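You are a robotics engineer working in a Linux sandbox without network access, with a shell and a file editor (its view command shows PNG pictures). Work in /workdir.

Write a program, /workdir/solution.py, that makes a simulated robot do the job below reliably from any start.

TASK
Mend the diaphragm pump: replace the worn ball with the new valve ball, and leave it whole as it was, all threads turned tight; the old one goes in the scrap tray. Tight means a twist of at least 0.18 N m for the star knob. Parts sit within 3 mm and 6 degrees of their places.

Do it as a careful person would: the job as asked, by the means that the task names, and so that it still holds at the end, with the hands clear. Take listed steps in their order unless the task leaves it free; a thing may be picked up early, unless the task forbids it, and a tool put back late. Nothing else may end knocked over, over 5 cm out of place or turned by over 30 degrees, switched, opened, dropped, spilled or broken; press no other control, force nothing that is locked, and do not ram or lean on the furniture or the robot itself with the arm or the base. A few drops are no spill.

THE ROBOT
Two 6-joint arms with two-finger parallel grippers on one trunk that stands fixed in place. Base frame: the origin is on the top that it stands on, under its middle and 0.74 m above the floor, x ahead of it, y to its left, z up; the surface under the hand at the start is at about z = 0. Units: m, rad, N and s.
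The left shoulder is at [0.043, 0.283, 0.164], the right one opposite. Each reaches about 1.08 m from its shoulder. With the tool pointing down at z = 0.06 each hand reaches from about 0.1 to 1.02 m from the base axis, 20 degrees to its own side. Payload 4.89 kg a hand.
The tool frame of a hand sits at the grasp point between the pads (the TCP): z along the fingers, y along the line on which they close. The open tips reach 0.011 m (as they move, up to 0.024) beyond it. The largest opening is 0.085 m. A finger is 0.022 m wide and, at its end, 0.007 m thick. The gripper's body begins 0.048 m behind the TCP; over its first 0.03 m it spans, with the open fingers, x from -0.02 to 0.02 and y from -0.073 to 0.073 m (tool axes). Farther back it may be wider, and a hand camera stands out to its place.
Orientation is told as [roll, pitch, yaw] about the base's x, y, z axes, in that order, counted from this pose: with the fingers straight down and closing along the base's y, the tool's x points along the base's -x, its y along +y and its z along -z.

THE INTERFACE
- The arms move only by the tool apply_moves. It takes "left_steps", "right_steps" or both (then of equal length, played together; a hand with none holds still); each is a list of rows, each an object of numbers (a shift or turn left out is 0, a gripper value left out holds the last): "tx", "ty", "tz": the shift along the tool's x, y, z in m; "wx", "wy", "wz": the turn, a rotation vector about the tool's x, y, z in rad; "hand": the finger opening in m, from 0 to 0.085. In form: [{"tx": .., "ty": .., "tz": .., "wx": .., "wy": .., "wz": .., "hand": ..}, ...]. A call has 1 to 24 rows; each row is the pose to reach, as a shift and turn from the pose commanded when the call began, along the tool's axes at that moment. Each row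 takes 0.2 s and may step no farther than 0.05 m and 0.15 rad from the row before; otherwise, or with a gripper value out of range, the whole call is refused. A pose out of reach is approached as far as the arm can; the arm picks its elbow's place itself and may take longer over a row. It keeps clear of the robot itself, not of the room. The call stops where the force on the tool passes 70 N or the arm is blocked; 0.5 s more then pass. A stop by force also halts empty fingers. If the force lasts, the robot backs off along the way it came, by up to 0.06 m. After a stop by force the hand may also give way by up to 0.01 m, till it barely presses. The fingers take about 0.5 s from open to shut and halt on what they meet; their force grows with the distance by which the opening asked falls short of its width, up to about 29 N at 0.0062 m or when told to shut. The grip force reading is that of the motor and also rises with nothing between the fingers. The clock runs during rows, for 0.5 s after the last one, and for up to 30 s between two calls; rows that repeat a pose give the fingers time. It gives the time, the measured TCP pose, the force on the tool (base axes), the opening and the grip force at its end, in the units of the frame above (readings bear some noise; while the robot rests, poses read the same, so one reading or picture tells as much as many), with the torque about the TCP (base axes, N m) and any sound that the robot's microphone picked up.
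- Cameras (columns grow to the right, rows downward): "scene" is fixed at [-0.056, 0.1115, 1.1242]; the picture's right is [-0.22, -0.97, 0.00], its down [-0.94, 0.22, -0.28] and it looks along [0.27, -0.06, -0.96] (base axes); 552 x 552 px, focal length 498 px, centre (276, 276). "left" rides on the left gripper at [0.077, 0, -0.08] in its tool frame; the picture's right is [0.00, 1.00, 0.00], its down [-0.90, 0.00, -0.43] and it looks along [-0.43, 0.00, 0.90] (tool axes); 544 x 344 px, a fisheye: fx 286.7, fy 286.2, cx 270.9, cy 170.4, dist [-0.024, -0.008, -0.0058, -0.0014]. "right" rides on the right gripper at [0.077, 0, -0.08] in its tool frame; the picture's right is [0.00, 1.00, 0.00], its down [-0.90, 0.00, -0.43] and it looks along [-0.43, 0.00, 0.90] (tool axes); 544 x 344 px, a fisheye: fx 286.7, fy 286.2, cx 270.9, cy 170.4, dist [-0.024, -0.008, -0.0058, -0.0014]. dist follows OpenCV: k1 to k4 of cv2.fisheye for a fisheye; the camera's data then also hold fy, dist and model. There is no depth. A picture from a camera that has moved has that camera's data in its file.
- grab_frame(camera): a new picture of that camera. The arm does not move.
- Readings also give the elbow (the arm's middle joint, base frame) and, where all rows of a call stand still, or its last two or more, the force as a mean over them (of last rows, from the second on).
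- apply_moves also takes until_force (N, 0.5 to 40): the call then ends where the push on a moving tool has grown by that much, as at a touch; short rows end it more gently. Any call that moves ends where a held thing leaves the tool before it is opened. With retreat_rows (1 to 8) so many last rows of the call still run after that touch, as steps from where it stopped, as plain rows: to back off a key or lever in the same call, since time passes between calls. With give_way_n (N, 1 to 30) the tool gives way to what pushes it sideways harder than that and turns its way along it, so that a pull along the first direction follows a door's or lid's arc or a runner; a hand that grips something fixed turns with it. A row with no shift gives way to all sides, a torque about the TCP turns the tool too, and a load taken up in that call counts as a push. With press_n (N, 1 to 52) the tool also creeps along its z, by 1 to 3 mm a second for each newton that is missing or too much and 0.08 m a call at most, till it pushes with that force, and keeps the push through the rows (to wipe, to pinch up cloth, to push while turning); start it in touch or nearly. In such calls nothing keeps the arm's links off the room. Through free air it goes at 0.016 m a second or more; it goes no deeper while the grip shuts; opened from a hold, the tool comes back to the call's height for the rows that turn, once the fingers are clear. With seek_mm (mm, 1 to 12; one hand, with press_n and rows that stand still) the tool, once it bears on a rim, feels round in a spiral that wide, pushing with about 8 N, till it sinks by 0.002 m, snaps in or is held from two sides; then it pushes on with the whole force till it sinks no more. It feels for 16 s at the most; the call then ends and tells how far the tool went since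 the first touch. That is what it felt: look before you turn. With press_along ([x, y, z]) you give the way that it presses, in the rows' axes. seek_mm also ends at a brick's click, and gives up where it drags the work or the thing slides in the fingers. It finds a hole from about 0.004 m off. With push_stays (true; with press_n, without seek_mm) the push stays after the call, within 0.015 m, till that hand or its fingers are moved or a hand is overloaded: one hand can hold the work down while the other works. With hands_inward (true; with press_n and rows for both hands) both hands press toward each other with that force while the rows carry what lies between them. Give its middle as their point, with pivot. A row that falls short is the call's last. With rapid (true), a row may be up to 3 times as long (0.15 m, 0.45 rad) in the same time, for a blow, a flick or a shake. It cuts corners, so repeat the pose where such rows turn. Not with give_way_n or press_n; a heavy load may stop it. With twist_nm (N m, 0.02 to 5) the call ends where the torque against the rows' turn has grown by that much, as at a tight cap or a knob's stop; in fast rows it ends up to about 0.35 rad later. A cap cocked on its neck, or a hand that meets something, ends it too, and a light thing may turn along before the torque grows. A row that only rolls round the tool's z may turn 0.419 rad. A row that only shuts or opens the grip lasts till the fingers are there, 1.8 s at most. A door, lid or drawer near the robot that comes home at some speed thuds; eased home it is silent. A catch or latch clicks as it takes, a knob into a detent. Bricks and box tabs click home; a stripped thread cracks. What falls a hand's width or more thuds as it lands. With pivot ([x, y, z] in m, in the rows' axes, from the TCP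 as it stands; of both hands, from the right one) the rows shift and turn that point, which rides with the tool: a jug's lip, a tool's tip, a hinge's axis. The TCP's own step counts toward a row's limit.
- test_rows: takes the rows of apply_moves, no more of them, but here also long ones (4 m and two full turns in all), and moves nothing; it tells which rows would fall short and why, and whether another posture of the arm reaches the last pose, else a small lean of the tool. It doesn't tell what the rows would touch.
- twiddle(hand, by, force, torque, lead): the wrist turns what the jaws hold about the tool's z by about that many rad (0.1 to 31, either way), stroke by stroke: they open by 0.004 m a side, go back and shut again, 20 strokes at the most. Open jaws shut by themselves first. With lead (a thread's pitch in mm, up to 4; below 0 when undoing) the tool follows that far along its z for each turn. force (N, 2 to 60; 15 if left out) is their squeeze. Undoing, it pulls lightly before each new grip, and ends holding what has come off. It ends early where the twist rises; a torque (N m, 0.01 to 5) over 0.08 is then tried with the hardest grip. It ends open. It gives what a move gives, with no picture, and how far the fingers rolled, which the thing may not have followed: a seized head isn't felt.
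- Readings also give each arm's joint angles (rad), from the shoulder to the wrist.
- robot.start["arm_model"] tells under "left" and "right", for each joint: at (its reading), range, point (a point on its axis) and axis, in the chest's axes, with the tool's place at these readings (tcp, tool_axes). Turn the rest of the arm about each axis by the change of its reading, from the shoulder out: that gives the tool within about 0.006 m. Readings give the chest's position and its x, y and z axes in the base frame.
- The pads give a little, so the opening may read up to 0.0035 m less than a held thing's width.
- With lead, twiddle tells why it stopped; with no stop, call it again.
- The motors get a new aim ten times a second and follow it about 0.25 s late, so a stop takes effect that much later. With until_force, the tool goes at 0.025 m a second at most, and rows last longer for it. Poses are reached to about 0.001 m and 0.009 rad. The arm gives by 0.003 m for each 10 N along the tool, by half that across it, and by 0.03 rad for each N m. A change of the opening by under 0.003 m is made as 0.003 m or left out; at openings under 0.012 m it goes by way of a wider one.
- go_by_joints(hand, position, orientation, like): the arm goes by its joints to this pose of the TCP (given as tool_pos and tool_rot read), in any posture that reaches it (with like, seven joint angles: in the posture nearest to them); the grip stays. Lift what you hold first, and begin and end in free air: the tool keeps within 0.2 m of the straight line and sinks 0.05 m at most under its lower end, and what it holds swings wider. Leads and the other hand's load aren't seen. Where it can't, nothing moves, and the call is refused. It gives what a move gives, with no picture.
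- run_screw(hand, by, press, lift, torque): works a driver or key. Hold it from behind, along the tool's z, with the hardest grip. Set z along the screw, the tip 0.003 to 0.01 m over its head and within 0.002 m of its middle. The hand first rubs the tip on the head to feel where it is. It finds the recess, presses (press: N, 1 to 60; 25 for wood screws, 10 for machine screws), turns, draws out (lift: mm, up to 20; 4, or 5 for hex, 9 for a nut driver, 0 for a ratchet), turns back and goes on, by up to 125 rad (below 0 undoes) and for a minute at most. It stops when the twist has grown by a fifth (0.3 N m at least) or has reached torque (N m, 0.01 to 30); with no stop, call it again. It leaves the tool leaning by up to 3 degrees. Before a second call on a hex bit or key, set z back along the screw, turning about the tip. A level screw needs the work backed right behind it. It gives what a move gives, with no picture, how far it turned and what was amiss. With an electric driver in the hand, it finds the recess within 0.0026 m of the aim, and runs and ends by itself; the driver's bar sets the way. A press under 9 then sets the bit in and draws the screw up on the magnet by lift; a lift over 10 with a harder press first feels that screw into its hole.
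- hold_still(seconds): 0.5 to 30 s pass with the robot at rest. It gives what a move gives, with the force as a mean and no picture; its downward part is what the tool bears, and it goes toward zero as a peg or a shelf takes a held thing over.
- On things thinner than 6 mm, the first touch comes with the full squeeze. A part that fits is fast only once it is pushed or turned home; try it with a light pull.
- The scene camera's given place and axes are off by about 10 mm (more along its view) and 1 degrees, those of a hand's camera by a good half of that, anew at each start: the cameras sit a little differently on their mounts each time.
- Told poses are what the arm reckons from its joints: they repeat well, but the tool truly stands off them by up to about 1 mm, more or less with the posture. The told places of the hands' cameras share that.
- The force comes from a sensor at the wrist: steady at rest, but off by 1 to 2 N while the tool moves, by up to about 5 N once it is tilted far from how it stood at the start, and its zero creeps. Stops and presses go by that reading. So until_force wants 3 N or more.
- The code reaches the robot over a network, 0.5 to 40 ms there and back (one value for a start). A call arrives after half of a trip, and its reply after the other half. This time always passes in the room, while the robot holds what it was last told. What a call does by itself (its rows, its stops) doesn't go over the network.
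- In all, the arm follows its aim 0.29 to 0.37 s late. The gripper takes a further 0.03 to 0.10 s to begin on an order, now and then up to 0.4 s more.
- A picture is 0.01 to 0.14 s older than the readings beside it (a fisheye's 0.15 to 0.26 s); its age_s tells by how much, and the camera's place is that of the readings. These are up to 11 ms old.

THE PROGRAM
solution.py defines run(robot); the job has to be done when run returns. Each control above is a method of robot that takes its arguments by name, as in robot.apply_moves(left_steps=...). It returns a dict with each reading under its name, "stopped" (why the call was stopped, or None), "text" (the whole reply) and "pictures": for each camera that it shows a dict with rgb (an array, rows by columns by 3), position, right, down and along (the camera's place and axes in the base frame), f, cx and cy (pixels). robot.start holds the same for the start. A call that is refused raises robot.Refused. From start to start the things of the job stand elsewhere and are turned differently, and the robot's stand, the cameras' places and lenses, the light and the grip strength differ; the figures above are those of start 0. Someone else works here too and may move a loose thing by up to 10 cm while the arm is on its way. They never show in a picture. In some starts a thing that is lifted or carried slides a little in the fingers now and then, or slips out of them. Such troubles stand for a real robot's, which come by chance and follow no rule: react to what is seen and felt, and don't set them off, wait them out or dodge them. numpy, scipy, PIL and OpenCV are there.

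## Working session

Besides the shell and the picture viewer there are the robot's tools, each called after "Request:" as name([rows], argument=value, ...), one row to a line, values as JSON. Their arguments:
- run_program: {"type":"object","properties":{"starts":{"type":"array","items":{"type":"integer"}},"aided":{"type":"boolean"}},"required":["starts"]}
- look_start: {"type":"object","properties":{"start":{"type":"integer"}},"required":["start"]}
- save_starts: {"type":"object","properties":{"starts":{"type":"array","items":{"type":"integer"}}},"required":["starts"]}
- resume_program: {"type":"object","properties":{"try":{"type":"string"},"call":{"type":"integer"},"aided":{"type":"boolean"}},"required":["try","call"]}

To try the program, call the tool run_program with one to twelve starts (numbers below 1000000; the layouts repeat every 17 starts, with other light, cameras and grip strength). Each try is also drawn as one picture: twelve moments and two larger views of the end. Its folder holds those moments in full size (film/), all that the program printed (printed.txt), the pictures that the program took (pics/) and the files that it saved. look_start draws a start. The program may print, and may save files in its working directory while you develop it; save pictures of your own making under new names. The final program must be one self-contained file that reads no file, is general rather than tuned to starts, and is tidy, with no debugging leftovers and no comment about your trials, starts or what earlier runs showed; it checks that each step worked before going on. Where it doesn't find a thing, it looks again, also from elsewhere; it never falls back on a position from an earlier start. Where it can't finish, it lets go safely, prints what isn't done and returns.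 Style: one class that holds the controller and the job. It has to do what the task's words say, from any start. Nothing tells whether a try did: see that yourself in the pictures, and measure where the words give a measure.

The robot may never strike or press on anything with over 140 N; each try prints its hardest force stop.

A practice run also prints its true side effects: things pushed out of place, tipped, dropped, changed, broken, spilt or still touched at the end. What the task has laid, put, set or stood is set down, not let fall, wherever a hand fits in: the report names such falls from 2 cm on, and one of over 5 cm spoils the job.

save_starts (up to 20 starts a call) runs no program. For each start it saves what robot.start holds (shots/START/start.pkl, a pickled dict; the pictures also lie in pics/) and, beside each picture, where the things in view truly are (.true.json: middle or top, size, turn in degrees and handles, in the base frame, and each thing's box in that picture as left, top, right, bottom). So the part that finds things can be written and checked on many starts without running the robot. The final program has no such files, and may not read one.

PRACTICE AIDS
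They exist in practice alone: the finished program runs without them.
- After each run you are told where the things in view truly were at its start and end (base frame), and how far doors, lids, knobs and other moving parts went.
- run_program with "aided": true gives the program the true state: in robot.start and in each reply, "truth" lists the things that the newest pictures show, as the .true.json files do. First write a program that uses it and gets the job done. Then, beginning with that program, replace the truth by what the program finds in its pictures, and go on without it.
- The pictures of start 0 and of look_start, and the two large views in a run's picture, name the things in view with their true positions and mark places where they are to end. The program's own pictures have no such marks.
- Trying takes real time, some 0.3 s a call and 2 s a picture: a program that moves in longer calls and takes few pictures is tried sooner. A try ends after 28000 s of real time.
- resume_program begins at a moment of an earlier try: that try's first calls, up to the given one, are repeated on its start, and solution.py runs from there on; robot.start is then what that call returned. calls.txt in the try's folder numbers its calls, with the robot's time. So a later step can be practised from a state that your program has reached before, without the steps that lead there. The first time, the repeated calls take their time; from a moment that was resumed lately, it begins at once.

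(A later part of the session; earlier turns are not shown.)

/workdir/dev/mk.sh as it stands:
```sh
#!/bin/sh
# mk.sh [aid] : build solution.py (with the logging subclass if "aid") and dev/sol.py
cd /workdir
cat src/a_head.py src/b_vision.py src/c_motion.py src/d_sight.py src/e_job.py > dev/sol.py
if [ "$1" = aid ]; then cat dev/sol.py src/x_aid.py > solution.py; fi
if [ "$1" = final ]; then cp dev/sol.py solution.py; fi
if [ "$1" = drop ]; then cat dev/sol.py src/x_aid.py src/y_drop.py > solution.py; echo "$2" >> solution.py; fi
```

Request:
run_program(starts=[17,18,19,20,21,24,25,26,28,29,31,32], aided=true)

```text
start 17: the program ran to its end; ended at 55 s after 41 calls; force stops 0; side effects: none; picture: runs/018_start17/film.png
truly, at the start (base frame, m): valve ball middle [0.023, -0.101, 0.013], turned 16.0 degrees; outlet manifold middle [0.165, 0.05, 0.149], turned -90.0 degrees; star knob middle [0.165, 0.147, 0.167], turned -90.0 degrees; star knob middle [0.165, -0.049, 0.167], turned -90.0 degrees; scrap tray top [0.26, -0.21, 0.004], turned -90.0 degrees; leaflet middle [0.478, -0.053, 0.133], turned -97.0 degrees
truly, at the end (base frame, m): valve ball middle [0.023, -0.101, 0.013], turned 16.0 degrees; outlet manifold middle [0.165, 0.05, 0.149], turned -90.0 degrees; star knob middle [0.165, 0.147, 0.167], turned -90.0 degrees; star knob middle [0.165, -0.049, 0.167], turned -90.0 degrees; scrap tray top [0.26, -0.21, 0.004], turned -90.0 degrees; leaflet middle [0.478, -0.053, 0.133], turned -97.0 degrees; scrap tray middle [0.26, -0.21, 0.014], turned -90.0 degrees
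35 FOUND pump [0.459, 0.038, 0.0] err [294.0, -12.3, 0.0] yaw -6.9 tilt 0/0 [(0.84, 1.0)]
st):
  File "solution.py", line 1358, in run
    try: m.mend()
         ~~~~~~^^
  File "solution.py", line 1346, in mend
    s.persist(s.keep_room); s.left = dict(LEFT)
    ~~~~~~~~~^^^^^^^^^^^^^
  File "solution.py", line 1295, in persist
    s.say('STEP', step.__name__, a); return super().persist(step, *a)
                                            ~~~~~~~~~~~~~~~^^^^^^^^^^
  File "solution.py", line 1170, in persist
    if step(*arguments):
       ~~~~^^^^^^^^^^^^
  File "solution.py", line 1104, in keep_room
    self.survey()
    ~~~~~~~~~~~^^
  File "solution.py", line 1285, in survey
    super().survey(); s.say('SURVEYED', {h: np.round(p[:3, 3], 4).tolist() for h, p in s.pump_for.items()})
    ~~~~~~~~~~~~~~^^
  File "solution.py", line 873, in survey
    raise RuntimeError(f'the {hand} camera does not make out the pump')
RuntimeError: the right camera does not make out the pump

END 55 cpu 6

start 18: the program ran to its end; ended at 842 s after 510 calls; force stops 0; side effects: none; picture: runs/018_start18/film.png
truly, at the start (base frame, m): valve ball middle [0.255, 0.09, 0.013], turned -129.0 degrees; outlet manifold middle [0.165, 0.05, 0.149], turned -90.0 degrees; star knob middle [0.165, 0.147, 0.167], turned -90.0 degrees; star knob middle [0.165, -0.049, 0.167], turned -90.0 degrees; scrap tray top [0.26, -0.21, 0.004], turned -90.0 degrees; leaflet middle [0.402, 0.121, 0.133], turned -92.0 degrees; scrap tray middle [0.26, -0.21, 0.014], turned -90.0 degrees
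truly, at the end (base frame, m): valve ball middle [0.255, 0.09, 0.013], turned -129.0 degrees; outlet manifold middle [0.165, 0.05, 0.149], turned -90.0 degrees; star knob middle [0.222, 0.442, 0.011], turned -24.0 degrees; star knob middle [0.288, 0.013, 0.013], turned 31.0 degrees; scrap tray top [0.26, -0.21, 0.004], turned -90.0 degrees
.011], 180, 'way 0.535')
497 SEARCH second knob [0.218, -0.093, 0.171] []
512 FOUND second knob [0.286, 0.002, 0.007] err [0.2, 0.7, 3.6] yaw 11.6 tilt 58/56 [(0.96, 0.5), (0.59, 0.0)]
531 FOUND second knob [0.288, 0.003, 0.007] err [0.7, 0.7, 3.6] yaw 17.9 tilt 58/56 [(0.98, 0.5), (0.96, 0.6)]
546 HOVER second knob left held None None
546 SEARCH second knob [0.288, 0.003, 0.007] []
562 FOUND second knob [0.286, 0.004, 0.007] err [0.2, 2.2, 3.6] yaw 14.5 tilt 58/56 [(0.97, 0.5), (0.55, 0.0)]
575 HOVER second knob left held None None
575 SEARCH second knob [0.286, 0.004, 0.007] []
590 FOUND second knob [0.287, 0.003, 0.007] err [0.2, 1.8, 3.6] yaw 15.9 tilt 58/56 [(0.94, 0.5), (0.53, 0.0)]
603 HOVER second knob left held None None
603 SEARCH second knob [0.287, 0.003, 0.007] []
619 FOUND second knob [0.287, 0.004, 0.007] err [0.2, 2.0, 3.6] yaw 16.2 tilt 58/56 [(0.96, 0.5), (0.57, -1.0)]
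632 HOVER second knob left held None None
632 SEARCH second knob [0.287, 0.004, 0.007] []
648 FOUND second knob [0.286, 0.004, 0.007] err [0.2, 2.1, 3.6] yaw 13.5 tilt 58/56 [(0.99, 0.5), (0.62, 1.0)]
660 HOVER second knob left held None None
660 SEARCH second knob [0.286, 0.004, 0.007] []
676 FOUND second knob [0.286, 0.004, 0.007] err [0.2, 2.1, 3.6] yaw 13.5 tilt 58/56 [(0.95, 0.6), (0.95, 0.5)]
688 HOVER second knob left held None None
688 SEARCH second knob [0.286, 0.004, 0.007] []
704 FOUND second knob [0.286, 0.004, 0.007] err [-0.1, 1.9, 3.6] yaw 15.9 tilt 58/56 [(0.99, 0.5), (0.56, -1.0)]
717 HOVER second knob left held None None
717 SEARCH second knob [0.286, 0.004, 0.007] []
733 FOUND second knob [0.286, 0.003, 0.007] err [0.2, 1.9, 3.6] yaw 13.8 tilt 58/56 [(0.95, 0.5), (0.54, -1.0)]
744 HOVER second knob left held None None
744 SEARCH second knob [0.286, 0.003, 0.007] []
760 FOUND second knob [0.287, 0.004, 0.007] err [0.2, 1.9, 3.6] yaw 17.2 tilt 58/56 [(0.98, 0.5), (0.59, 0.0)]
773 HOVER second knob left held None None
773 SEARCH second knob [0.287, 0.004, 0.007] []
789 FOUND second knob [0.286, 0.003, 0.007] err [0.2, 1.9, 3.6] yaw 13.2 tilt 58/56 [(0.98, 0.5), (0.61, 1.0)]
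803 HOVER second knob left held None None
803 SEARCH second knob [0.286, 0.003, 0.007] []
819 FOUND second knob [0.287, 0.004, 0.007] err [0.1, 1.9, 3.6] yaw 16.2 tilt 58/56 [(0.99, 0.5), (0.62, -1.0)]
832 HOVER second knob left held None None
832 SEARCH second knob [0.287, 0.004, 0.007] []
836 FAILED screw_on ('second knob',) practice time is up
836 DONE second knob None
END 842 cpu 126

start 19: the program ran to its end; ended at 1527 s after 942 calls; force stops 0; side effects: none; picture: runs/018_start19/film.png
truly, at the start (base frame, m): valve ball middle [0.071, -0.13, 0.013], turned -61.0 degrees; outlet manifold middle [0.165, 0.05, 0.149], turned -90.0 degrees; star knob middle [0.165, 0.147, 0.167], turned -90.0 degrees; star knob middle [0.165, -0.049, 0.167], turned -90.0 degrees; scrap tray top [0.26, -0.21, 0.004], turned -90.0 degrees; leaflet middle [0.517, 0.139, 0.133], turned -83.0 degrees
truly, at the end (base frame, m): valve ball middle [0.071, -0.13, 0.013], turned -61.0 degrees; outlet manifold middle [0.165, 0.05, 0.149], turned -90.0 degrees; star knob middle [0.268, 0.147, 0.011], turned -146.0 degrees; star knob middle [0.419, 0.024, 0.014], turned -9.0 degrees; scrap tray top [0.26, -0.21, 0.004], turned -90.0 degrees; leaflet middle [0.517, 0.139, 0.133], turned -83.0 degrees
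83 SEARCH second knob [0.414, 0.017, 0.007] []
1199 FOUND second knob [0.414, 0.017, 0.007] err [2.4, 2.8, 3.4] yaw 22.2 tilt 52/49 [(0.94, 0.6), (0.66, 0.5)]
1211 HOVER second knob left held None None
1211 SEARCH second knob [0.414, 0.017, 0.007] []
1227 FOUND second knob [0.414, 0.017, 0.007] err [2.2, 3.1, 2.9] yaw 21.8 tilt 53/49 [(0.95, 0.6), (0.71, 0.5)]
1240 HOVER second knob left held None None
1240 SEARCH second knob [0.414, 0.017, 0.007] []
1256 FOUND second knob [0.414, 0.017, 0.007] err [2.4, 2.9, 2.5] yaw 22.2 tilt 53/49 [(0.88, 0.6), (0.68, 0.5)]
1268 HOVER second knob left held None None
1268 SEARCH second knob [0.414, 0.017, 0.007] []
1285 FOUND second knob [0.414, 0.017, 0.008] err [2.5, 3.0, 4.0] yaw 21.4 tilt 52/49 [(0.95, 0.6), (0.71, 0.5)]
1297 HOVER second knob left held None None
1297 SEARCH second knob [0.414, 0.017, 0.008] []
1313 FOUND second knob [0.414, 0.017, 0.008] err [2.7, 2.9, 4.0] yaw 20.4 tilt 52/49 [(0.91, 0.6), (0.72, 0.5)]
1326 HOVER second knob left held None None
1326 SEARCH second knob [0.414, 0.017, 0.008] []
1342 FOUND second knob [0.413, 0.017, 0.007] err [2.4, 2.9, 2.8] yaw 20.6 tilt 52/49 [(0.96, 0.6), (0.74, 0.5)]
1354 HOVER second knob left held None None
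1354 SEARCH second knob [0.413, 0.017, 0.007] []
1371 FOUND second knob [0.413, 0.017, 0.007] err [2.3, 3.2, 2.7] yaw 21.6 tilt 53/49 [(0.89, 0.6), (0.75, 0.5)]
1384 HOVER second knob left held None None
1384 SEARCH second knob [0.413, 0.017, 0.007] []
1400 FOUND second knob [0.413, 0.017, 0.007] err [2.4, 3.0, 3.5] yaw 20.9 tilt 52/49 [(0.94, 0.6), (0.76, 0.5)]
1412 HOVER second knob left held None None
1412 SEARCH second knob [0.413, 0.017, 0.007] []
1429 FOUND second knob [0.414, 0.017, 0.008] err [2.5, 3.2, 3.8] yaw 19.8 tilt 51/49 [(0.97, 0.6), (0.68, 0.5)]
1440 HOVER second knob left held None None
1440 SEARCH second knob [0.414, 0.017, 0.008] []
1456 FOUND second knob [0.414, 0.017, 0.008] err [2.4, 2.9, 3.8] yaw 21.4 tilt 52/49 [(0.93, 0.6), (0.74, 0.5)]
1468 HOVER second knob left held None None
1468 SEARCH second knob [0.414, 0.017, 0.008] []
1485 FOUND second knob [0.414, 0.017, 0.007] err [2.3, 2.9, 3.0] yaw 22.5 tilt 53/49 [(0.96, 0.6), (0.73, 0.5)]
1498 HOVER second knob left held None None
1498 SEARCH second knob [0.414, 0.017, 0.007] []
1514 FOUND second knob [0.414, 0.017, 0.007] err [2.4, 3.1, 3.0] yaw 22.1 tilt 53/49 [(0.88, 0.6), (0.68, 0.5)]
1514 FAILED screw_on ('second knob',) too many tries
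1514 DONE second knob None
END 1528 cpu 192

start 20: the program ran to its end; ended at 680 s after 407 calls; force stops 0; side effects: none; picture: runs/018_start20/film.png
truly, at the start (base frame, m): valve ball middle [0.277, -0.048, 0.013], turned 137.0 degrees; outlet manifold middle [0.135, -0.05, 0.149], turned 90.0 degrees; star knob middle [0.135, -0.147, 0.167], turned 90.0 degrees; star knob middle [0.135, 0.049, 0.167], turned 90.0 degrees; scrap tray top [0.04, 0.21, 0.004], turned 90.0 degrees
truly, at the end (base frame, m): valve ball middle [0.277, -0.048, 0.013], turned 137.0 degrees; outlet manifold middle [0.135, -0.05, 0.149], turned 90.0 degrees; star knob middle [0.106, 0.035, 0.021], turned 24.0 degrees; scrap tray top [0.04, 0.21, 0.004], turned 90.0 degrees; valve seats carton middle [-0.33, 0.48, 0.025], turned 87.0 degrees
the first knob slipped out
216 DROP first knob from [0.097, 0.077, 0.186] to ([0.17, 0.32, 0.013], 56, 'way 0.253')
216 SEARCH first knob [0.097, 0.077, 0.186] []
230 FOUND first knob [0.172, 0.328, 0.022] err [2.3, 7.4, -2.0] yaw 15.6 tilt 180/56 [(0.8, -1.0), (0.65, 0.0)]
250 FOUND first knob [0.16, 0.323, 0.007] err [1.1, 0.6, 3.6] yaw 14.8 tilt 58/56 [(0.91, 0.5), (0.78, 1.0)]
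the second knob slipped out
377 DROP second knob from [0.042, -0.145, 0.171] to ([0.045, -0.266, 0.013], 56, 'way 0.121')
377 SEARCH second knob [0.042, -0.145, 0.171] []
392 FOUND second knob [0.043, -0.255, 0.007] err [0.6, -0.0, 3.6] yaw 17.6 tilt 58/56 [(0.95, 0.5), (0.76, 0.0)]
411 FOUND second knob [0.044, -0.255, 0.007] err [0.7, -0.2, 3.6] yaw 17.2 tilt 58/56 [(0.98, 0.5), (0.64, 0.0)]
432 AGAIN first knob [0.159, 0.323, 0.007] err [0.2, 0.8, 3.6] yaw 16.3 tilt 58/56 [(0.92, 0.5)]
the first knob slipped out
479 DROP first knob from [0.116, 0.104, 0.155] to ([0.106, 0.035, 0.021], 180, 'way 0.070')
479 SEARCH first knob [0.116, 0.104, 0.155] []
495 FOUND first knob [0.155, 0.256, 0.007] err [47.3, 232.6, -4.4] yaw -34.5 tilt 58/180 [(0.5, 0.5), (0.45, 0.1)]
514 NOT FOUND first knob [(0.49, -0.0), (0.48, 0.0), (0.39, 0.5)]
533 FOUND first knob [-0.317, 0.422, 0.015] err [-411.4, 397.3, -5.2] yaw -22.9 tilt 90/180 [(0.58, -0.0), (0.52, -1.0)]
550 NOT FOUND first knob [(0.27, 0.5), (0.26, 0.5), (0.25, 1.0)]
590 NOT FOUND first knob [(0.39, 0.5), (0.36, 0.5), (0.35, 1.0)]
608 NOT FOUND first knob [(0.3, -0.0), (0.27, 0.5), (0.27, 0.5)]
627 NOT FOUND first knob [(0.38, 0.0), (0.38, -1.0), (0.37, 0.0)]
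649 FOUND first knob [-0.303, 0.445, 0.015] err [-410.1, 399.2, -5.2] yaw -10.3 tilt 90/180 [(0.57, -0.1), (0.56, 0.0)]
671 FAILED screw_on ('first knob',) the left hand finds no way aside
671 DONE first knob None
675 FAILED screw_on ('second knob',) the left hand finds no way aside
675 DONE second knob None
Traceback (most recent call last):
  File "solution.py", line 1358, in run
    try: m.mend()
         ~~~~~~^^
  File "solution.py", line 1355, in mend
    s.let_go()
    ~~~~~~~~^^
  File "solution.py", line 1190, in let_go
    self.withdraw()
    ~~~~~~~~~~~~~^^
  File "solution.py", line 560, in withdraw
    raise RuntimeError(f'the {self.hand} hand finds no way aside')
RuntimeError: the left hand finds no way aside

END 680 cpu 125

start 21: the program ran to its end; ended at 1145 s after 695 calls; force stops 0; side effects: none; picture: runs/018_start21/film.png
truly, at the start (base frame, m): valve ball middle [0.051, -0.067, 0.013], turned -44.0 degrees; outlet manifold middle [0.165, 0.05, 0.149], turned -90.0 degrees; star knob middle [0.165, 0.147, 0.167], turned -90.0 degrees; star knob middle [0.165, -0.049, 0.167], turned -90.0 degrees; scrap tray top [0.227, -0.18, 0.004], turned 93.0 degrees; leaflet middle [0.487, -0.021, 0.133], turned -79.0 degrees
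truly, at the end (base frame, m): valve ball middle [0.051, -0.067, 0.013], turned -44.0 degrees; outlet manifold middle [0.165, 0.05, 0.149], turned -90.0 degrees; star knob middle [0.125, 0.263, 0.014], turned 165.0 degrees; star knob middle [0.119, -0.021, 0.027], turned 151.0 degrees; scrap tray top [0.227, -0.18, 0.004], turned 93.0 degrees
st knob [(0.46, 0.5), (0.45, 0.5), (0.45, 0.5)]
492 NOT FOUND first knob [(0.36, 1.0), (0.35, 1.0), (0.35, 1.0)]
520 NOT FOUND first knob [(0.41, 0.5), (0.4, 0.5), (0.4, 0.0)]
542 FOUND first knob [0.127, 0.273, 0.007] err [1.6, -1.1, 2.6] yaw -3.8 tilt 58/56 [(0.93, 0.5), (0.87, -0.0)]
560 NOT FOUND first knob [(0.5, -0.0), (0.48, -0.0), (0.47, 0.0)]
579 NOT FOUND first knob [(0.38, 0.5), (0.38, 0.5), (0.38, 0.5)]
596 NOT FOUND first knob [(0.37, -0.0), (0.33, 0.0), (0.3, 0.0)]
608 FAILED take_off ('first knob',) practice time is up
the second knob slipped out
733 DROP second knob from [0.271, -0.044, 0.06] to ([0.125, 0.263, 0.014], 56, 'way 0.341')
733 SEARCH second knob [0.272, -0.044, 0.06] []
747 FOUND second knob [0.274, -0.044, 0.007] err [2.0, -1.6, 3.6] yaw -16.1 tilt 58/56 [(0.96, 0.6), (0.94, 0.5)]
756 AGAIN second knob [0.273, -0.044, 0.007] err [1.8, -1.5, 3.6] yaw -15.2 tilt 58/56 [(0.83, 0.5)]
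the second knob slipped out
801 DROP second knob from [0.225, -0.033, 0.14] to ([0.125, 0.263, 0.014], 56, 'way 0.313')
801 SEARCH second knob [0.225, -0.033, 0.14] []
815 FOUND second knob [0.149, -0.143, 0.022] err [29.7, -123.2, -16.0] yaw 4.3 tilt 180/152 [(0.6, -1.0), (0.56, 0.5)]
832 NOT FOUND second knob [(0.46, -1.0), (0.45, 0.5), (0.45, -1.0)]
850 NOT FOUND second knob [(0.32, 0.6), (0.32, 0.0), (0.32, 0.0)]
876 NOT FOUND second knob [(0.34, 0.0), (0.34, 0.0), (0.33, 0.5)]
895 FOUND second knob [0.135, 0.249, 0.015] err [1.0, -2.3, 1.8] yaw -9.1 tilt 90/56 [(0.78, -0.0), (0.69, 1.0)]
912 NOT FOUND second knob [(0.5, 0.5), (0.49, 1.0), (0.49, 0.5)]
930 FOUND second knob [0.127, 0.272, 0.007] err [1.5, -1.9, 2.6] yaw -4.8 tilt 58/56 [(0.9, 0.5), (0.81, 1.0)]
950 NOT FOUND second knob [(0.49, -0.0), (0.49, 0.0), (0.45, -0.0)]
981 FOUND second knob [0.245, -0.668, 0.022] err [124.7, -646.7, -16.0] yaw -9.0 tilt 180/152 [(0.66, -1.0), (0.49, 0.0)]
1000 NOT FOUND second knob [(0.31, 0.5), (0.3, 0.5), (0.29, 0.5)]
1021 FOUND second knob [0.171, 0.15, 0.007] err [45.2, -101.6, 2.6] yaw -34.9 tilt 58/56 [(0.57, 0.5), (0.39, -1.0)]
1049 NOT FOUND second knob [(0.33, 0.0), (0.32, 0.5), (0.31, 0.5)]
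1068 FOUND second knob [0.617, -0.433, 0.022] err [498.0, -412.7, -16.0] yaw 16.0 tilt 180/152 [(0.89, -1.0), (0.88, 0.0)]
1096 NOT FOUND second knob [(0.47, 0.0), (0.39, 0.0), (0.36, -0.0)]
1117 NOT FOUND second knob [(0.51, -0.0), (0.48, 0.0), (0.48, 0.0)]
1136 FAILED screw_on ('second knob',) practice time is up
1136 DONE second knob None
END 1146 cpu 187

start 24: the program ran to its end; ended at 1437 s after 930 calls; force stops 0; side effects: none; picture: runs/018_start24/film.png
truly, at the start (base frame, m): valve ball middle [0.254, -0.1, 0.013], turned 118.0 degrees; outlet manifold middle [0.165, 0.05, 0.149], turned -90.0 degrees; star knob middle [0.165, 0.147, 0.167], turned -90.0 degrees; star knob middle [0.165, -0.049, 0.167], turned -90.0 degrees; scrap tray top [0.26, -0.21, 0.004], turned -90.0 degrees; leaflet middle [0.522, -0.026, 0.133], turned -76.0 degrees
truly, at the end (base frame, m): valve ball middle [0.254, -0.1, 0.013], turned 118.0 degrees; outlet manifold middle [0.165, 0.05, 0.149], turned -90.0 degrees; star knob middle [0.166, 0.148, 0.167], turned -23.0 degrees; star knob middle [0.338, -0.017, 0.011], turned 93.0 degrees; scrap tray top [0.26, -0.21, 0.004], turned -90.0 degrees
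180/180 [(0.91, -1.0)]
806 AGAIN first knob [0.249, 0.213, 0.013] err [-3.0, -3.0, -0.9] yaw 35.8 tilt 85/90 [(0.46, 0.1)]
810 AGAIN first knob [0.25, 0.213, 0.013] err [-2.4, -2.7, -0.9] yaw 31.8 tilt 85/90 [(0.78, 0.1)]
834 AGAIN first knob [0.27, 0.197, 0.005] err [-3.0, -1.2, 2.6] yaw 5.2 tilt 40/56 [(0.42, 0.8)]
837 AGAIN first knob [0.271, 0.199, 0.005] err [-0.7, -1.0, 1.8] yaw 35.9 tilt 40/56 [(0.27, 0.8)]
840 AGAIN first knob [0.272, 0.198, 0.005] err [0.5, -3.5, 2.5] yaw 28.4 tilt 40/56 [(0.32, 0.8)]
843 AGAIN first knob [0.272, 0.198, 0.005] err [0.2, -2.7, 1.8] yaw -35.1 tilt 40/56 [(0.31, 0.8)]
846 SEARCH first knob [0.272, 0.198, 0.005] [(0.13, 0.8)]
860 FOUND first knob [0.271, 0.199, 0.007] err [-2.8, -1.7, 2.6] yaw 0.7 tilt 58/56 [(0.95, 0.5), (0.63, 0.0)]
874 AGAIN first knob [0.271, 0.199, 0.007] err [-3.2, -1.6, 2.6] yaw -0.4 tilt 58/56 [(0.66, 0.5)]
896 SEARCH first knob [0.252, 0.216, 0.001] [(0.19, 1.0)]
1039 DONE first knob True
1051 AGAIN second knob [0.243, -0.032, 0.007] err [1.3, 1.3, 3.6] yaw 16.1 tilt 58/56 [(0.91, 0.5)]
the second knob slipped out
1095 DROP second knob from [0.246, -0.012, 0.142] to ([0.338, -0.017, 0.011], 180, 'way 0.093')
1095 SEARCH second knob [0.246, -0.012, 0.142] []
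1108 FOUND second knob [0.141, -0.259, 0.015] err [-185.1, -236.7, 4.8] yaw 31.4 tilt 90/180 [(0.52, 0.0), (0.41, 0.5)]
1128 NOT FOUND second knob [(0.36, 0.0), (0.35, 0.0), (0.3, 0.0)]
1146 NOT FOUND second knob [(0.39, -1.0), (0.38, -1.0), (0.38, -1.0)]
1171 NOT FOUND second knob [(0.48, -1.0), (0.48, -1.0), (0.48, -1.0)]
1189 FOUND second knob [0.338, -0.019, 0.022] err [-0.3, -1.1, 0.0] yaw -31.5 tilt 180/180 [(0.94, -1.0), (0.89, 1.0)]
1215 NOT FOUND second knob [(0.47, 0.5), (0.47, 0.5), (0.44, 0.5)]
1234 FOUND second knob [0.635, 0.538, 0.022] err [468.4, 389.9, -156.0] yaw 20.9 tilt 180/0 [(0.52, -1.0), (0.41, 0.5)]
1261 NOT FOUND second knob [(0.43, 0.5), (0.43, -1.0), (0.42, 0.5)]
1283 NOT FOUND second knob [(0.35, 0.6), (0.32, -0.0), (0.32, 0.0)]
1308 NOT FOUND second knob [(0.49, 0.5), (0.49, -1.0), (0.49, -1.0)]
1328 FOUND second knob [0.338, -0.018, 0.022] err [-0.8, -0.4, 0.0] yaw -32.3 tilt 180/180 [(1.0, -1.0), (0.8, 1.0)]
1348 NOT FOUND second knob [(0.48, 0.5), (0.48, 0.5), (0.47, 0.5)]
1377 NOT FOUND second knob [(0.49, 0.5), (0.49, 0.5), (0.49, 0.0)]
1403 NOT FOUND second knob [(0.49, 1.0), (0.49, -1.0), (0.49, -1.0)]
1429 FAILED screw_on ('second knob',) practice time is up
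1429 DONE second knob None
END 1437 cpu 193

start 25: the program ran to its end; ended at 543 s after 312 calls; force stops 0; side effects: none; picture: runs/018_start25/film.png
truly, at the start (base frame, m): valve ball middle [0.253, 0.045, 0.013], turned 154.0 degrees; outlet manifold middle [0.135, -0.05, 0.149], turned 90.0 degrees; star knob middle [0.135, -0.147, 0.167], turned 90.0 degrees; star knob middle [0.135, 0.049, 0.167], turned 90.0 degrees; scrap tray top [0.04, 0.21, 0.004], turned 90.0 degrees
truly, at the end (base frame, m): valve ball middle [0.253, 0.045, 0.013], turned 154.0 degrees; outlet manifold middle [0.135, -0.05, 0.149], turned 90.0 degrees; star knob middle [0.135, -0.147, 0.167], turned 90.0 degrees; star knob middle [-0.056, 0.097, 0.011], turned -12.0 degrees; scrap tray top [0.04, 0.211, 0.004], turned 90.0 degrees; valve seats carton middle [-0.33, 0.48, 0.025], turned 87.0 degrees
the first knob slipped out
201 DROP first knob from [0.119, 0.06, 0.185] to ([-0.056, 0.097, 0.011], 180, 'way 0.179')
201 SEARCH first knob [0.119, 0.06, 0.185] []
215 FOUND first knob [-0.058, 0.098, 0.022] err [-1.4, 0.5, 0.0] yaw -35.4 tilt 180/180 [(0.94, -1.0), (0.79, 0.5)]
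235 FOUND first knob [-0.316, 0.422, 0.015] err [-249.1, 335.1, 4.8] yaw 11.2 tilt 90/180 [(0.57, 0.0), (0.47, -1.0)]
254 FOUND first knob [-0.069, 0.099, 0.007] err [-2.4, 8.2, 5.6] yaw 6.5 tilt 58/180 [(0.98, 0.5), (0.93, -1.0)]
287 NOT FOUND first knob [(0.52, 1.0), (0.5, 0.5), (0.48, 1.0)]
305 FOUND first knob [-0.057, 0.1, 0.022] err [-1.7, 2.4, 0.0] yaw 19.1 tilt 180/180 [(0.68, -1.0), (0.6, 0.5)]
324 NOT FOUND first knob [(0.34, 0.1), (0.29, 0.0), (0.29, 0.0)]
349 NOT FOUND first knob [(0.46, 0.0), (0.42, 0.0), (0.41, 0.5)]
378 FOUND first knob [-0.057, 0.098, 0.022] err [-1.0, 0.3, 0.0] yaw -34.7 tilt 180/180 [(0.98, -1.0), (0.86, 0.5)]
398 NOT FOUND first knob [(0.35, 0.1), (0.33, 0.0), (0.28, -1.0)]
424 NOT FOUND first knob [(0.5, 0.5), (0.49, 0.5), (0.49, 0.5)]
455 FOUND first knob [-0.059, 0.095, 0.007] err [7.9, 3.8, 5.6] yaw 6.0 tilt 58/180 [(0.55, 0.5), (0.51, 0.0)]
476 NOT FOUND first knob [(0.43, -0.0), (0.43, -0.0), (0.41, 0.5)]
511 FOUND first knob [-0.316, 0.427, 0.007] err [-248.7, 332.6, 5.6] yaw -10.4 tilt 58/180 [(0.61, 0.5), (0.56, -1.0)]
534 FAILED take_off ('first knob',) practice time is up
538 FAILED take_off ('second knob',) the left hand finds no way aside
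Traceback (most recent call last):
  File "solution.py", line 1358, in run
    try: m.mend()
         ~~~~~~^^
  File "solution.py", line 1355, in mend
    s.let_go()
    ~~~~~~~~^^
  File "solution.py", line 1190, in let_go
    self.withdraw()
    ~~~~~~~~~~~~~^^
  File "solution.py", line 560, in withdraw
    raise RuntimeError(f'the {self.hand} hand finds no way aside')
RuntimeError: the left hand finds no way aside

END 543 cpu 125

start 26: the program ran to its end; ended at 54 s after 42 calls; force stops 0; side effects: none; picture: runs/018_start26/film.png
truly, at the start (base frame, m): valve ball middle [0.337, 0.041, 0.013], turned -111.0 degrees; outlet manifold middle [0.165, 0.05, 0.149], turned -90.0 degrees; star knob middle [0.165, 0.147, 0.167], turned -90.0 degrees; star knob middle [0.165, -0.049, 0.167], turned -90.0 degrees; scrap tray top [0.26, -0.21, 0.004], turned -90.0 degrees; leaflet middle [0.49, 0.089, 0.133], turned -90.0 degrees
truly, at the end (base frame, m): valve ball middle [0.337, 0.041, 0.013], turned -111.0 degrees; outlet manifold middle [0.165, 0.05, 0.149], turned -90.0 degrees; star knob middle [0.165, 0.147, 0.167], turned -90.0 degrees; star knob middle [0.165, -0.049, 0.167], turned -90.0 degrees; scrap tray top [0.26, -0.21, 0.004], turned -90.0 degrees; leaflet middle [0.49, 0.089, 0.133], turned -90.0 degrees; scrap tray middle [0.26, -0.21, 0.014], turned -90.0 degrees
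34 FOUND pump [0.456, 0.003, 0.0] err [291.5, -47.1, 0.0] yaw -0.3 tilt 0/0 [(0.89, 1.0)]
st):
  File "solution.py", line 1358, in run
    try: m.mend()
         ~~~~~~^^
  File "solution.py", line 1346, in mend
    s.persist(s.keep_room); s.left = dict(LEFT)
    ~~~~~~~~~^^^^^^^^^^^^^
  File "solution.py", line 1295, in persist
    s.say('STEP', step.__name__, a); return super().persist(step, *a)
                                            ~~~~~~~~~~~~~~~^^^^^^^^^^
  File "solution.py", line 1170, in persist
    if step(*arguments):
       ~~~~^^^^^^^^^^^^
  File "solution.py", line 1104, in keep_room
    self.survey()
    ~~~~~~~~~~~^^
  File "solution.py", line 1285, in survey
    super().survey(); s.say('SURVEYED', {h: np.round(p[:3, 3], 4).tolist() for h, p in s.pump_for.items()})
    ~~~~~~~~~~~~~~^^
  File "solution.py", line 873, in survey
    raise RuntimeError(f'the {hand} camera does not make out the pump')
RuntimeError: the right camera does not make out the pump

END 54 cpu 5

start 28: the program ran to its end; ended at 507 s after 296 calls; force stops 0; side effects: none; picture: runs/018_start28/film.png
truly, at the start (base frame, m): valve ball middle [0.228, 0.175, 0.013], turned 155.0 degrees; outlet manifold middle [0.135, -0.05, 0.149], turned 90.0 degrees; star knob middle [0.135, -0.147, 0.167], turned 90.0 degrees; star knob middle [0.135, 0.049, 0.167], turned 90.0 degrees; scrap tray top [0.04, 0.21, 0.004], turned 90.0 degrees
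truly, at the end (base frame, m): valve ball middle [0.228, 0.175, 0.013], turned 155.0 degrees; outlet manifold middle [0.135, -0.05, 0.149], turned 90.0 degrees; star knob middle [0.001, -0.213, 0.011], turned 10.0 degrees; star knob middle [0.028, 0.06, 0.014], turned -89.0 degrees; scrap tray top [0.04, 0.21, 0.004], turned 90.0 degrees; valve seats carton middle [-0.33, 0.48, 0.025], turned 87.0 degrees
the first knob slipped out
210 DROP first knob from [0.053, 0.109, 0.06] to ([0.028, 0.06, 0.014], 49, 'way 0.055')
210 SEARCH first knob [0.053, 0.109, 0.06] []
227 FOUND first knob [0.031, 0.064, 0.0] err [2.5, 3.0, -3.0] yaw -8.9 tilt 0/49 [(0.75, 1.0), (0.62, 0.5)]
the second knob slipped out
360 DROP second knob from [0.042, -0.145, 0.114] to ([0.001, -0.213, 0.011], 180, 'way 0.079')
360 SEARCH second knob [0.042, -0.145, 0.114] []
375 NOT FOUND second knob [(0.26, 0.1), (0.26, 0.1), (0.26, 0.0)]
394 FOUND second knob [-0.002, -0.214, 0.022] err [-2.3, 0.1, 0.0] yaw -33.9 tilt 180/180 [(0.97, -1.0), (0.75, 0.5)]
413 NOT FOUND second knob [(0.33, 0.1), (0.32, 0.0), (0.28, 1.0)]
434 NOT FOUND second knob [(0.5, -1.0), (0.5, -1.0), (0.49, -1.0)]
453 FOUND second knob [-0.315, 0.417, 0.015] err [-333.5, 368.1, 1.8] yaw 35.4 tilt 90/49 [(0.69, 0.0), (0.54, 0.5)]
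493 FAILED take_off ('second knob',) the left hand finds no way aside
501 FAILED screw_on ('first knob',) the left hand finds no way aside
501 DONE first knob None
Traceback (most recent call last):
  File "solution.py", line 1358, in run
    try: m.mend()
         ~~~~~~^^
  File "solution.py", line 1355, in mend
    s.let_go()
    ~~~~~~~~^^
  File "solution.py", line 1190, in let_go
    self.withdraw()
    ~~~~~~~~~~~~~^^
  File "solution.py", line 560, in withdraw
    raise RuntimeError(f'the {self.hand} hand finds no way aside')
RuntimeError: the left hand finds no way aside

END 507 cpu 89

start 29: the program ran to its end; ended at 1048 s after 684 calls; force stops 0; side effects: none; picture: runs/018_start29/film.png
truly, at the start (base frame, m): valve ball middle [0.251, 0.079, 0.013], turned 27.0 degrees; outlet manifold middle [0.165, 0.05, 0.149], turned -90.0 degrees; star knob middle [0.165, 0.147, 0.167], turned -90.0 degrees; star knob middle [0.165, -0.049, 0.167], turned -90.0 degrees; scrap tray top [0.26, -0.21, 0.004], turned -90.0 degrees; leaflet middle [0.424, 0.146, 0.133], turned -78.0 degrees
truly, at the end (base frame, m): valve ball middle [0.242, 0.067, 0.013], turned -42.0 degrees; outlet manifold middle [0.165, 0.05, 0.149], turned -90.0 degrees; star knob middle [0.28, 0.268, 0.011], turned 99.0 degrees; star knob middle [0.166, -0.048, 0.167], turned 40.0 degrees; scrap tray top [0.26, -0.21, 0.004], turned -90.0 degrees; leaflet middle [0.426, 0.147, 0.133], turned -78.0 degrees
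0.49, 0.0), (0.46, 0.0)]
230 NOT FOUND first knob [(0.56, 0.6), (0.53, 0.6), (0.49, 0.5)]
248 NOT FOUND first knob [(0.35, 0.6), (0.35, 0.0), (0.35, 0.0)]
269 NOT FOUND first knob [(0.45, 0.5), (0.45, -1.0), (0.44, -1.0)]
287 FOUND first knob [0.15, -0.262, 0.022] err [-15.9, -213.4, -156.0] yaw 15.5 tilt 180/0 [(0.53, -1.0), (0.5, 1.0)]
312 NOT FOUND first knob [(0.48, -1.0), (0.48, -1.0), (0.47, -0.0)]
340 FOUND first knob [0.62, 0.53, 0.015] err [328.6, 264.3, 4.8] yaw -35.3 tilt 90/180 [(0.54, -0.0), (0.49, 0.5)]
358 NOT FOUND first knob [(0.46, -0.0), (0.35, 0.0), (0.3, 1.0)]
382 FOUND first knob [0.28, 0.266, 0.022] err [0.3, -0.6, 0.0] yaw 29.1 tilt 180/180 [(1.0, -1.0), (0.99, 0.5)]
402 NOT FOUND first knob [(0.46, -1.0), (0.44, -1.0), (0.43, 0.5)]
422 FOUND first knob [0.662, 0.535, 0.0] err [381.6, 268.0, 0.0] yaw -9.1 tilt 0/180 [(0.71, 1.0), (0.62, 0.5)]
441 NOT FOUND first knob [(0.35, 0.0), (0.34, 0.5), (0.31, 0.5)]
466 FOUND first knob [0.279, 0.267, 0.022] err [-2.3, -0.7, 0.0] yaw -31.8 tilt 180/180 [(1.0, -1.0), (0.95, 0.5)]
485 FOUND first knob [0.283, -0.659, 0.022] err [118.5, -610.9, -156.0] yaw -30.0 tilt 180/0 [(0.53, -1.0), (0.38, 0.5)]
505 NOT FOUND first knob [(0.39, 0.0), (0.36, 0.0), (0.34, 0.5)]
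528 FAILED take_off ('first knob',) practice time is up
the second knob slipped out
645 DROP second knob from [0.246, -0.045, 0.171] to ([0.28, 0.268, 0.011], 180, 'way 0.315')
645 SEARCH second knob [0.246, -0.045, 0.171] []
658 FOUND second knob [0.327, -0.076, 0.007] err [-1.2, -2.6, 2.6] yaw -5.9 tilt 58/56 [(1.0, 0.6), (0.99, 0.5)]
669 AGAIN second knob [0.328, -0.077, 0.007] err [-0.9, -2.6, 2.3] yaw -6.0 tilt 58/56 [(0.72, 0.5)]
671 AGAIN second knob [0.327, -0.076, 0.007] err [-1.9, -1.9, 2.6] yaw -10.9 tilt 58/56 [(0.7, 0.5)]
679 AGAIN second knob [0.328, -0.076, 0.007] err [-1.3, -2.3, 2.6] yaw -7.6 tilt 58/56 [(0.93, 0.5)]
the second knob slipped out
723 DROP second knob from [0.166, -0.049, 0.185] to ([0.28, 0.268, 0.011], 180, 'way 0.337')
723 SEARCH second knob [0.166, -0.049, 0.185] []
738 FOUND second knob [0.281, 0.268, 0.022] err [0.1, -0.1, 0.0] yaw -33.2 tilt 180/180 [(0.98, -1.0), (0.9, 0.5)]
the second knob slipped out
816 DROP second knob from [0.177, -0.041, 0.185] to ([0.28, 0.268, 0.011], 180, 'way 0.326')
816 SEARCH second knob [0.177, -0.041, 0.185] []
830 FOUND second knob [0.281, 0.267, 0.022] err [0.7, 0.1, 0.0] yaw 33.3 tilt 180/180 [(0.99, -1.0), (0.98, 1.0)]
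1041 DONE second knob True
END 1048 cpu 147

start 31: the program ran to its end; ended at 820 s after 470 calls; force stops 0; side effects: none; picture: runs/018_start31/film.png
truly, at the start (base frame, m): valve ball middle [0.288, -0.052, 0.013], turned -60.0 degrees; outlet manifold middle [0.135, -0.05, 0.149], turned 90.0 degrees; star knob middle [0.135, -0.147, 0.167], turned 90.0 degrees; star knob middle [0.135, 0.049, 0.167], turned 90.0 degrees; scrap tray top [0.04, 0.21, 0.004], turned 90.0 degrees
truly, at the end (base frame, m): valve ball middle [0.288, -0.052, 0.013], turned -60.0 degrees; outlet manifold middle [0.135, -0.05, 0.149], turned 90.0 degrees; star knob middle [0.029, -0.104, 0.014], turned -31.0 degrees; star knob middle [0.197, 0.117, 0.011], turned -33.0 degrees; scrap tray top [0.04, 0.21, 0.004], turned 90.0 degrees
22] err [-343.3, -443.8, -3.0] yaw 5.4 tilt 180/56 [(0.55, -1.0), (0.42, 0.0)]
700 FOUND first knob [-0.315, 0.42, 0.015] err [-501.0, 312.7, 4.8] yaw 35.2 tilt 90/180 [(0.58, 0.0), (0.51, -1.0)]
720 NOT FOUND first knob [(0.35, -1.0), (0.33, -1.0), (0.32, -0.0)]
742 FOUND first knob [0.198, 0.117, 0.022] err [0.5, -0.5, 0.0] yaw -34.7 tilt 180/180 [(0.98, -1.0), (0.85, 0.5)]
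761 FAILED screw_on ('first knob',) practice time is up
761 DONE first knob None
774 AGAIN second knob [0.026, -0.101, 0.007] err [-1.4, 1.5, 2.6] yaw 0.6 tilt 58/56 [(0.8, 0.5)]
784 HOVER second knob right held second knob None
784 PUT second knob False second knob
784 HOVER second knob right held second knob None
784 PUT second knob False second knob
784 HOVER second knob right held second knob None
784 PUT second knob False second knob
784 HOVER second knob right held second knob None
784 PUT second knob False second knob
784 HOVER second knob right held second knob None
784 PUT second knob False second knob
784 HOVER second knob right held second knob None
784 PUT second knob False second knob
784 HOVER second knob right held second knob None
784 PUT second knob False second knob
784 HOVER second knob right held second knob None
784 PUT second knob False second knob
784 HOVER second knob right held second knob None
784 PUT second knob False second knob
784 HOVER second knob right held second knob None
784 PUT second knob False second knob
784 HOVER second knob right held second knob None
784 PUT second knob False second knob
784 HOVER second knob right held second knob None
784 PUT second knob False second knob
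784 HOVER second knob right held second knob None
784 PUT second knob False second knob
784 HOVER second knob right held second knob None
784 PUT second knob False second knob
784 HOVER second knob right held second knob None
784 PUT second knob False second knob
784 HOVER second knob right held second knob None
784 PUT second knob False second knob
784 HOVER second knob right held second knob None
784 PUT second knob False second knob
784 HOVER second knob right held second knob None
784 PUT second knob False second knob
784 HOVER second knob right held second knob None
784 PUT second knob False second knob
784 HOVER second knob right held second knob None
784 PUT second knob False second knob
784 FAILED screw_on ('second knob',) too many tries
784 HOVER second knob right held second knob None
784 PUT second knob False second knob
818 DONE second knob None
END 820 cpu 186

start 32: the program ran to its end; ended at 1011 s after 568 calls; force stops 0; side effects: none; picture: runs/018_start32/film.png
truly, at the start (base frame, m): valve ball middle [0.257, -0.148, 0.013], turned -97.0 degrees; outlet manifold middle [0.135, -0.05, 0.149], turned 90.0 degrees; star knob middle [0.135, -0.147, 0.167], turned 90.0 degrees; star knob middle [0.135, 0.049, 0.167], turned 90.0 degrees; scrap tray top [0.04, 0.21, 0.004], turned 90.0 degrees
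truly, at the end (base frame, m): valve ball middle [0.257, -0.148, 0.013], turned -97.0 degrees; outlet manifold middle [0.135, -0.05, 0.149], turned 90.0 degrees; star knob middle [-0.065, -0.129, 0.011], turned -15.0 degrees; star knob middle [0.045, 0.055, 0.011], turned 92.0 degrees; scrap tray top [0.04, 0.21, 0.004], turned 90.0 degrees
]
226 NOT FOUND first knob [(0.39, 0.0), (0.34, -0.0), (0.34, -1.0)]
244 FOUND first knob [0.157, 0.256, 0.015] err [100.9, 199.2, 4.8] yaw -12.9 tilt 90/180 [(0.55, 0.0), (0.52, -1.0)]
265 NOT FOUND first knob [(0.41, 0.6), (0.4, 0.6), (0.37, 0.5)]
284 NOT FOUND first knob [(0.29, 0.5), (0.29, 0.5), (0.27, -0.0)]
306 NOT FOUND first knob [(0.5, -0.0), (0.49, -1.0), (0.47, -1.0)]
325 FOUND first knob [-0.306, 0.444, 0.015] err [-349.8, 377.8, 4.8] yaw 1.8 tilt 90/180 [(0.53, 0.0), (0.53, -0.1)]
343 NOT FOUND first knob [(0.43, -0.0), (0.33, -0.0), (0.32, 0.0)]
369 NOT FOUND first knob [(0.34, 1.0), (0.32, -0.0), (0.31, 0.0)]
396 NOT FOUND first knob [(0.29, 0.1), (0.29, 0.0), (0.28, 0.0)]
427 NOT FOUND first knob [(0.37, 1.0), (0.37, 1.0), (0.36, -0.0)]
456 NOT FOUND first knob [(0.37, 0.5), (0.34, 0.5), (0.32, 0.0)]
474 NOT FOUND first knob [(0.5, 0.0), (0.43, 0.5), (0.42, -1.0)]
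506 NOT FOUND first knob [(0.58, -0.1), (0.58, -0.1), (0.57, -0.1)]
542 FAILED take_off ('first knob',) practice time is up
the second knob slipped out
662 DROP second knob from [0.082, -0.146, 0.186] to ([-0.065, -0.129, 0.011], 180, 'way 0.148')
662 SEARCH second knob [0.082, -0.146, 0.186] []
676 FOUND second knob [-0.067, -0.128, 0.022] err [-1.7, -0.0, 0.0] yaw -35.6 tilt 180/180 [(0.96, -1.0), (0.81, 0.5)]
693 NOT FOUND second knob [(0.31, 0.0), (0.3, 0.0), (0.29, -0.0)]
710 FOUND second knob [-0.067, -0.129, 0.022] err [-1.5, -0.4, 0.0] yaw -32.8 tilt 180/180 [(0.95, -1.0), (0.8, 0.5)]
730 NOT FOUND second knob [(0.31, 0.0), (0.3, -0.0), (0.3, -1.0)]
748 FOUND second knob [-0.067, -0.128, 0.022] err [-2.0, -0.5, 0.0] yaw 30.7 tilt 180/180 [(0.98, -1.0), (0.83, 0.5)]
769 NOT FOUND second knob [(0.32, -1.0), (0.31, -1.0), (0.3, -1.0)]
788 NOT FOUND second knob [(0.35, -0.0), (0.34, 0.0), (0.33, 0.0)]
808 NOT FOUND second knob [(0.34, 0.5), (0.33, 0.5), (0.31, 0.5)]
826 NOT FOUND second knob [(0.46, 0.0), (0.45, 0.5), (0.44, 0.0)]
874 FOUND second knob [0.141, 0.249, 0.0] err [97.4, 194.5, 0.0] yaw -20.0 tilt 0/180 [(0.6, 1.0), (0.55, 0.5)]
905 NOT FOUND second knob [(0.4, -1.0), (0.39, -1.0), (0.39, -1.0)]
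925 NOT FOUND second knob [(0.38, 0.5), (0.37, 0.5), (0.36, 0.1)]
952 FOUND second knob [-0.221, 0.662, 0.022] err [-266.7, 606.7, 0.0] yaw -21.2 tilt 180/180 [(0.71, -1.0), (0.67, 0.0)]
998 FOUND second knob [0.149, 0.041, 0.007] err [110.1, -2.5, 5.6] yaw 6.1 tilt 58/180 [(0.71, 0.5), (0.7, 0.0)]
1004 FAILED take_off ('second knob',) practice time is up
END 1011 cpu 214
```

```bash
cd /workdir
grep -h -e ' DROP ' runs/018_*/log.txt | cut -c8- | sed 's/DROP //; s/ knob//' | sort -k5 | head -50; grep -l 'slipped' runs/018*/printed.txt | wc -l; for r in runs/018*; do echo $r $(grep -c slipped $r/printed.txt) $(grep -c ' DROP ' $r/log.txt); done | tr '\n' ';'
```

```text
first from [0.053, 0.109, 0.06] to ([0.028, 0.06, 0.014], 49, 'way 0.055')
first from [0.054, 0.109, 0.06] to ([0.045, 0.055, 0.011], 180, 'way 0.055')
second from [0.271, -0.044, 0.06] to ([0.125, 0.263, 0.014], 56, 'way 0.341')
second from [0.252, -0.011, 0.074] to ([0.252, -0.025, 0.013], 56, 'way 0.014')
first from [0.251, 0.218, 0.102] to ([0.28, 0.268, 0.011], 180, 'way 0.058')
second from [0.042, -0.145, 0.114] to ([0.001, -0.213, 0.011], 180, 'way 0.079')
second from [0.049, -0.138, 0.114] to ([0.016, -0.096, 0.014], 56, 'way 0.054')
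first from [0.211, 0.188, 0.114] to ([0.207, 0.25, 0.011], 180, 'way 0.062')
first from [0.268, 0.195, 0.11] to ([0.197, 0.117, 0.011], 180, 'way 0.106')
second from [0.246, -0.012, 0.142] to ([0.338, -0.017, 0.011], 180, 'way 0.093')
second from [0.225, -0.033, 0.14] to ([0.125, 0.263, 0.014], 56, 'way 0.313')
first from [0.116, 0.104, 0.155] to ([0.106, 0.035, 0.021], 180, 'way 0.070')
second from [0.042, -0.145, 0.171] to ([0.045, -0.266, 0.013], 56, 'way 0.121')
second from [0.218, -0.093, 0.171] to ([0.222, 0.442, 0.011], 180, 'way 0.535')
second from [0.246, -0.045, 0.171] to ([0.28, 0.268, 0.011], 180, 'way 0.315')
first from [0.119, 0.06, 0.185] to ([-0.056, 0.097, 0.011], 180, 'way 0.179')
first from [0.219, 0.146, 0.185] to ([0.142, 0.266, 0.011], 180, 'way 0.142')
first from [0.187, 0.165, 0.185] to ([0.174, 0.431, 0.011], 180, 'way 0.266')
second from [0.177, -0.041, 0.185] to ([0.28, 0.268, 0.011], 180, 'way 0.326')
second from [0.166, -0.049, 0.185] to ([0.28, 0.268, 0.011], 180, 'way 0.337')
second from [0.216, -0.091, 0.185] to ([0.285, -0.42, 0.014], 49, 'way 0.336')
first from [0.093, 0.077, 0.185] to ([0.328, 0.258, 0.011], 0, 'way 0.297')
first from [0.179, 0.157, 0.185] to ([0.535, 0.575, 0.011], 180, 'way 0.549')
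second from [0.082, -0.146, 0.186] to ([-0.065, -0.129, 0.011], 180, 'way 0.148')
first from [0.218, 0.191, 0.186] to ([0.125, 0.263, 0.014], 56, 'way 0.118')
first from [0.097, 0.077, 0.186] to ([0.17, 0.32, 0.013], 56, 'way 0.253')
first from [0.228, 0.199, 0.186] to ([0.224, 0.2, 0.011], 0, 'way 0.004')
second from [0.219, -0.05, 0.186] to ([0.419, 0.024, 0.014], 49, 'way 0.213')
10
runs/018_start17 0 0;runs/018_start18 3 3;runs/018_start19 2 2;runs/018_start20 3 3;runs/018_start21 3 3;runs/018_start24 5 5;runs/018_start25 1 1;runs/018_start26 0 0;runs/018_start28 2 2;runs/018_start29 4 4;runs/018_start31 3 3;runs/018_start32 2 2;
```

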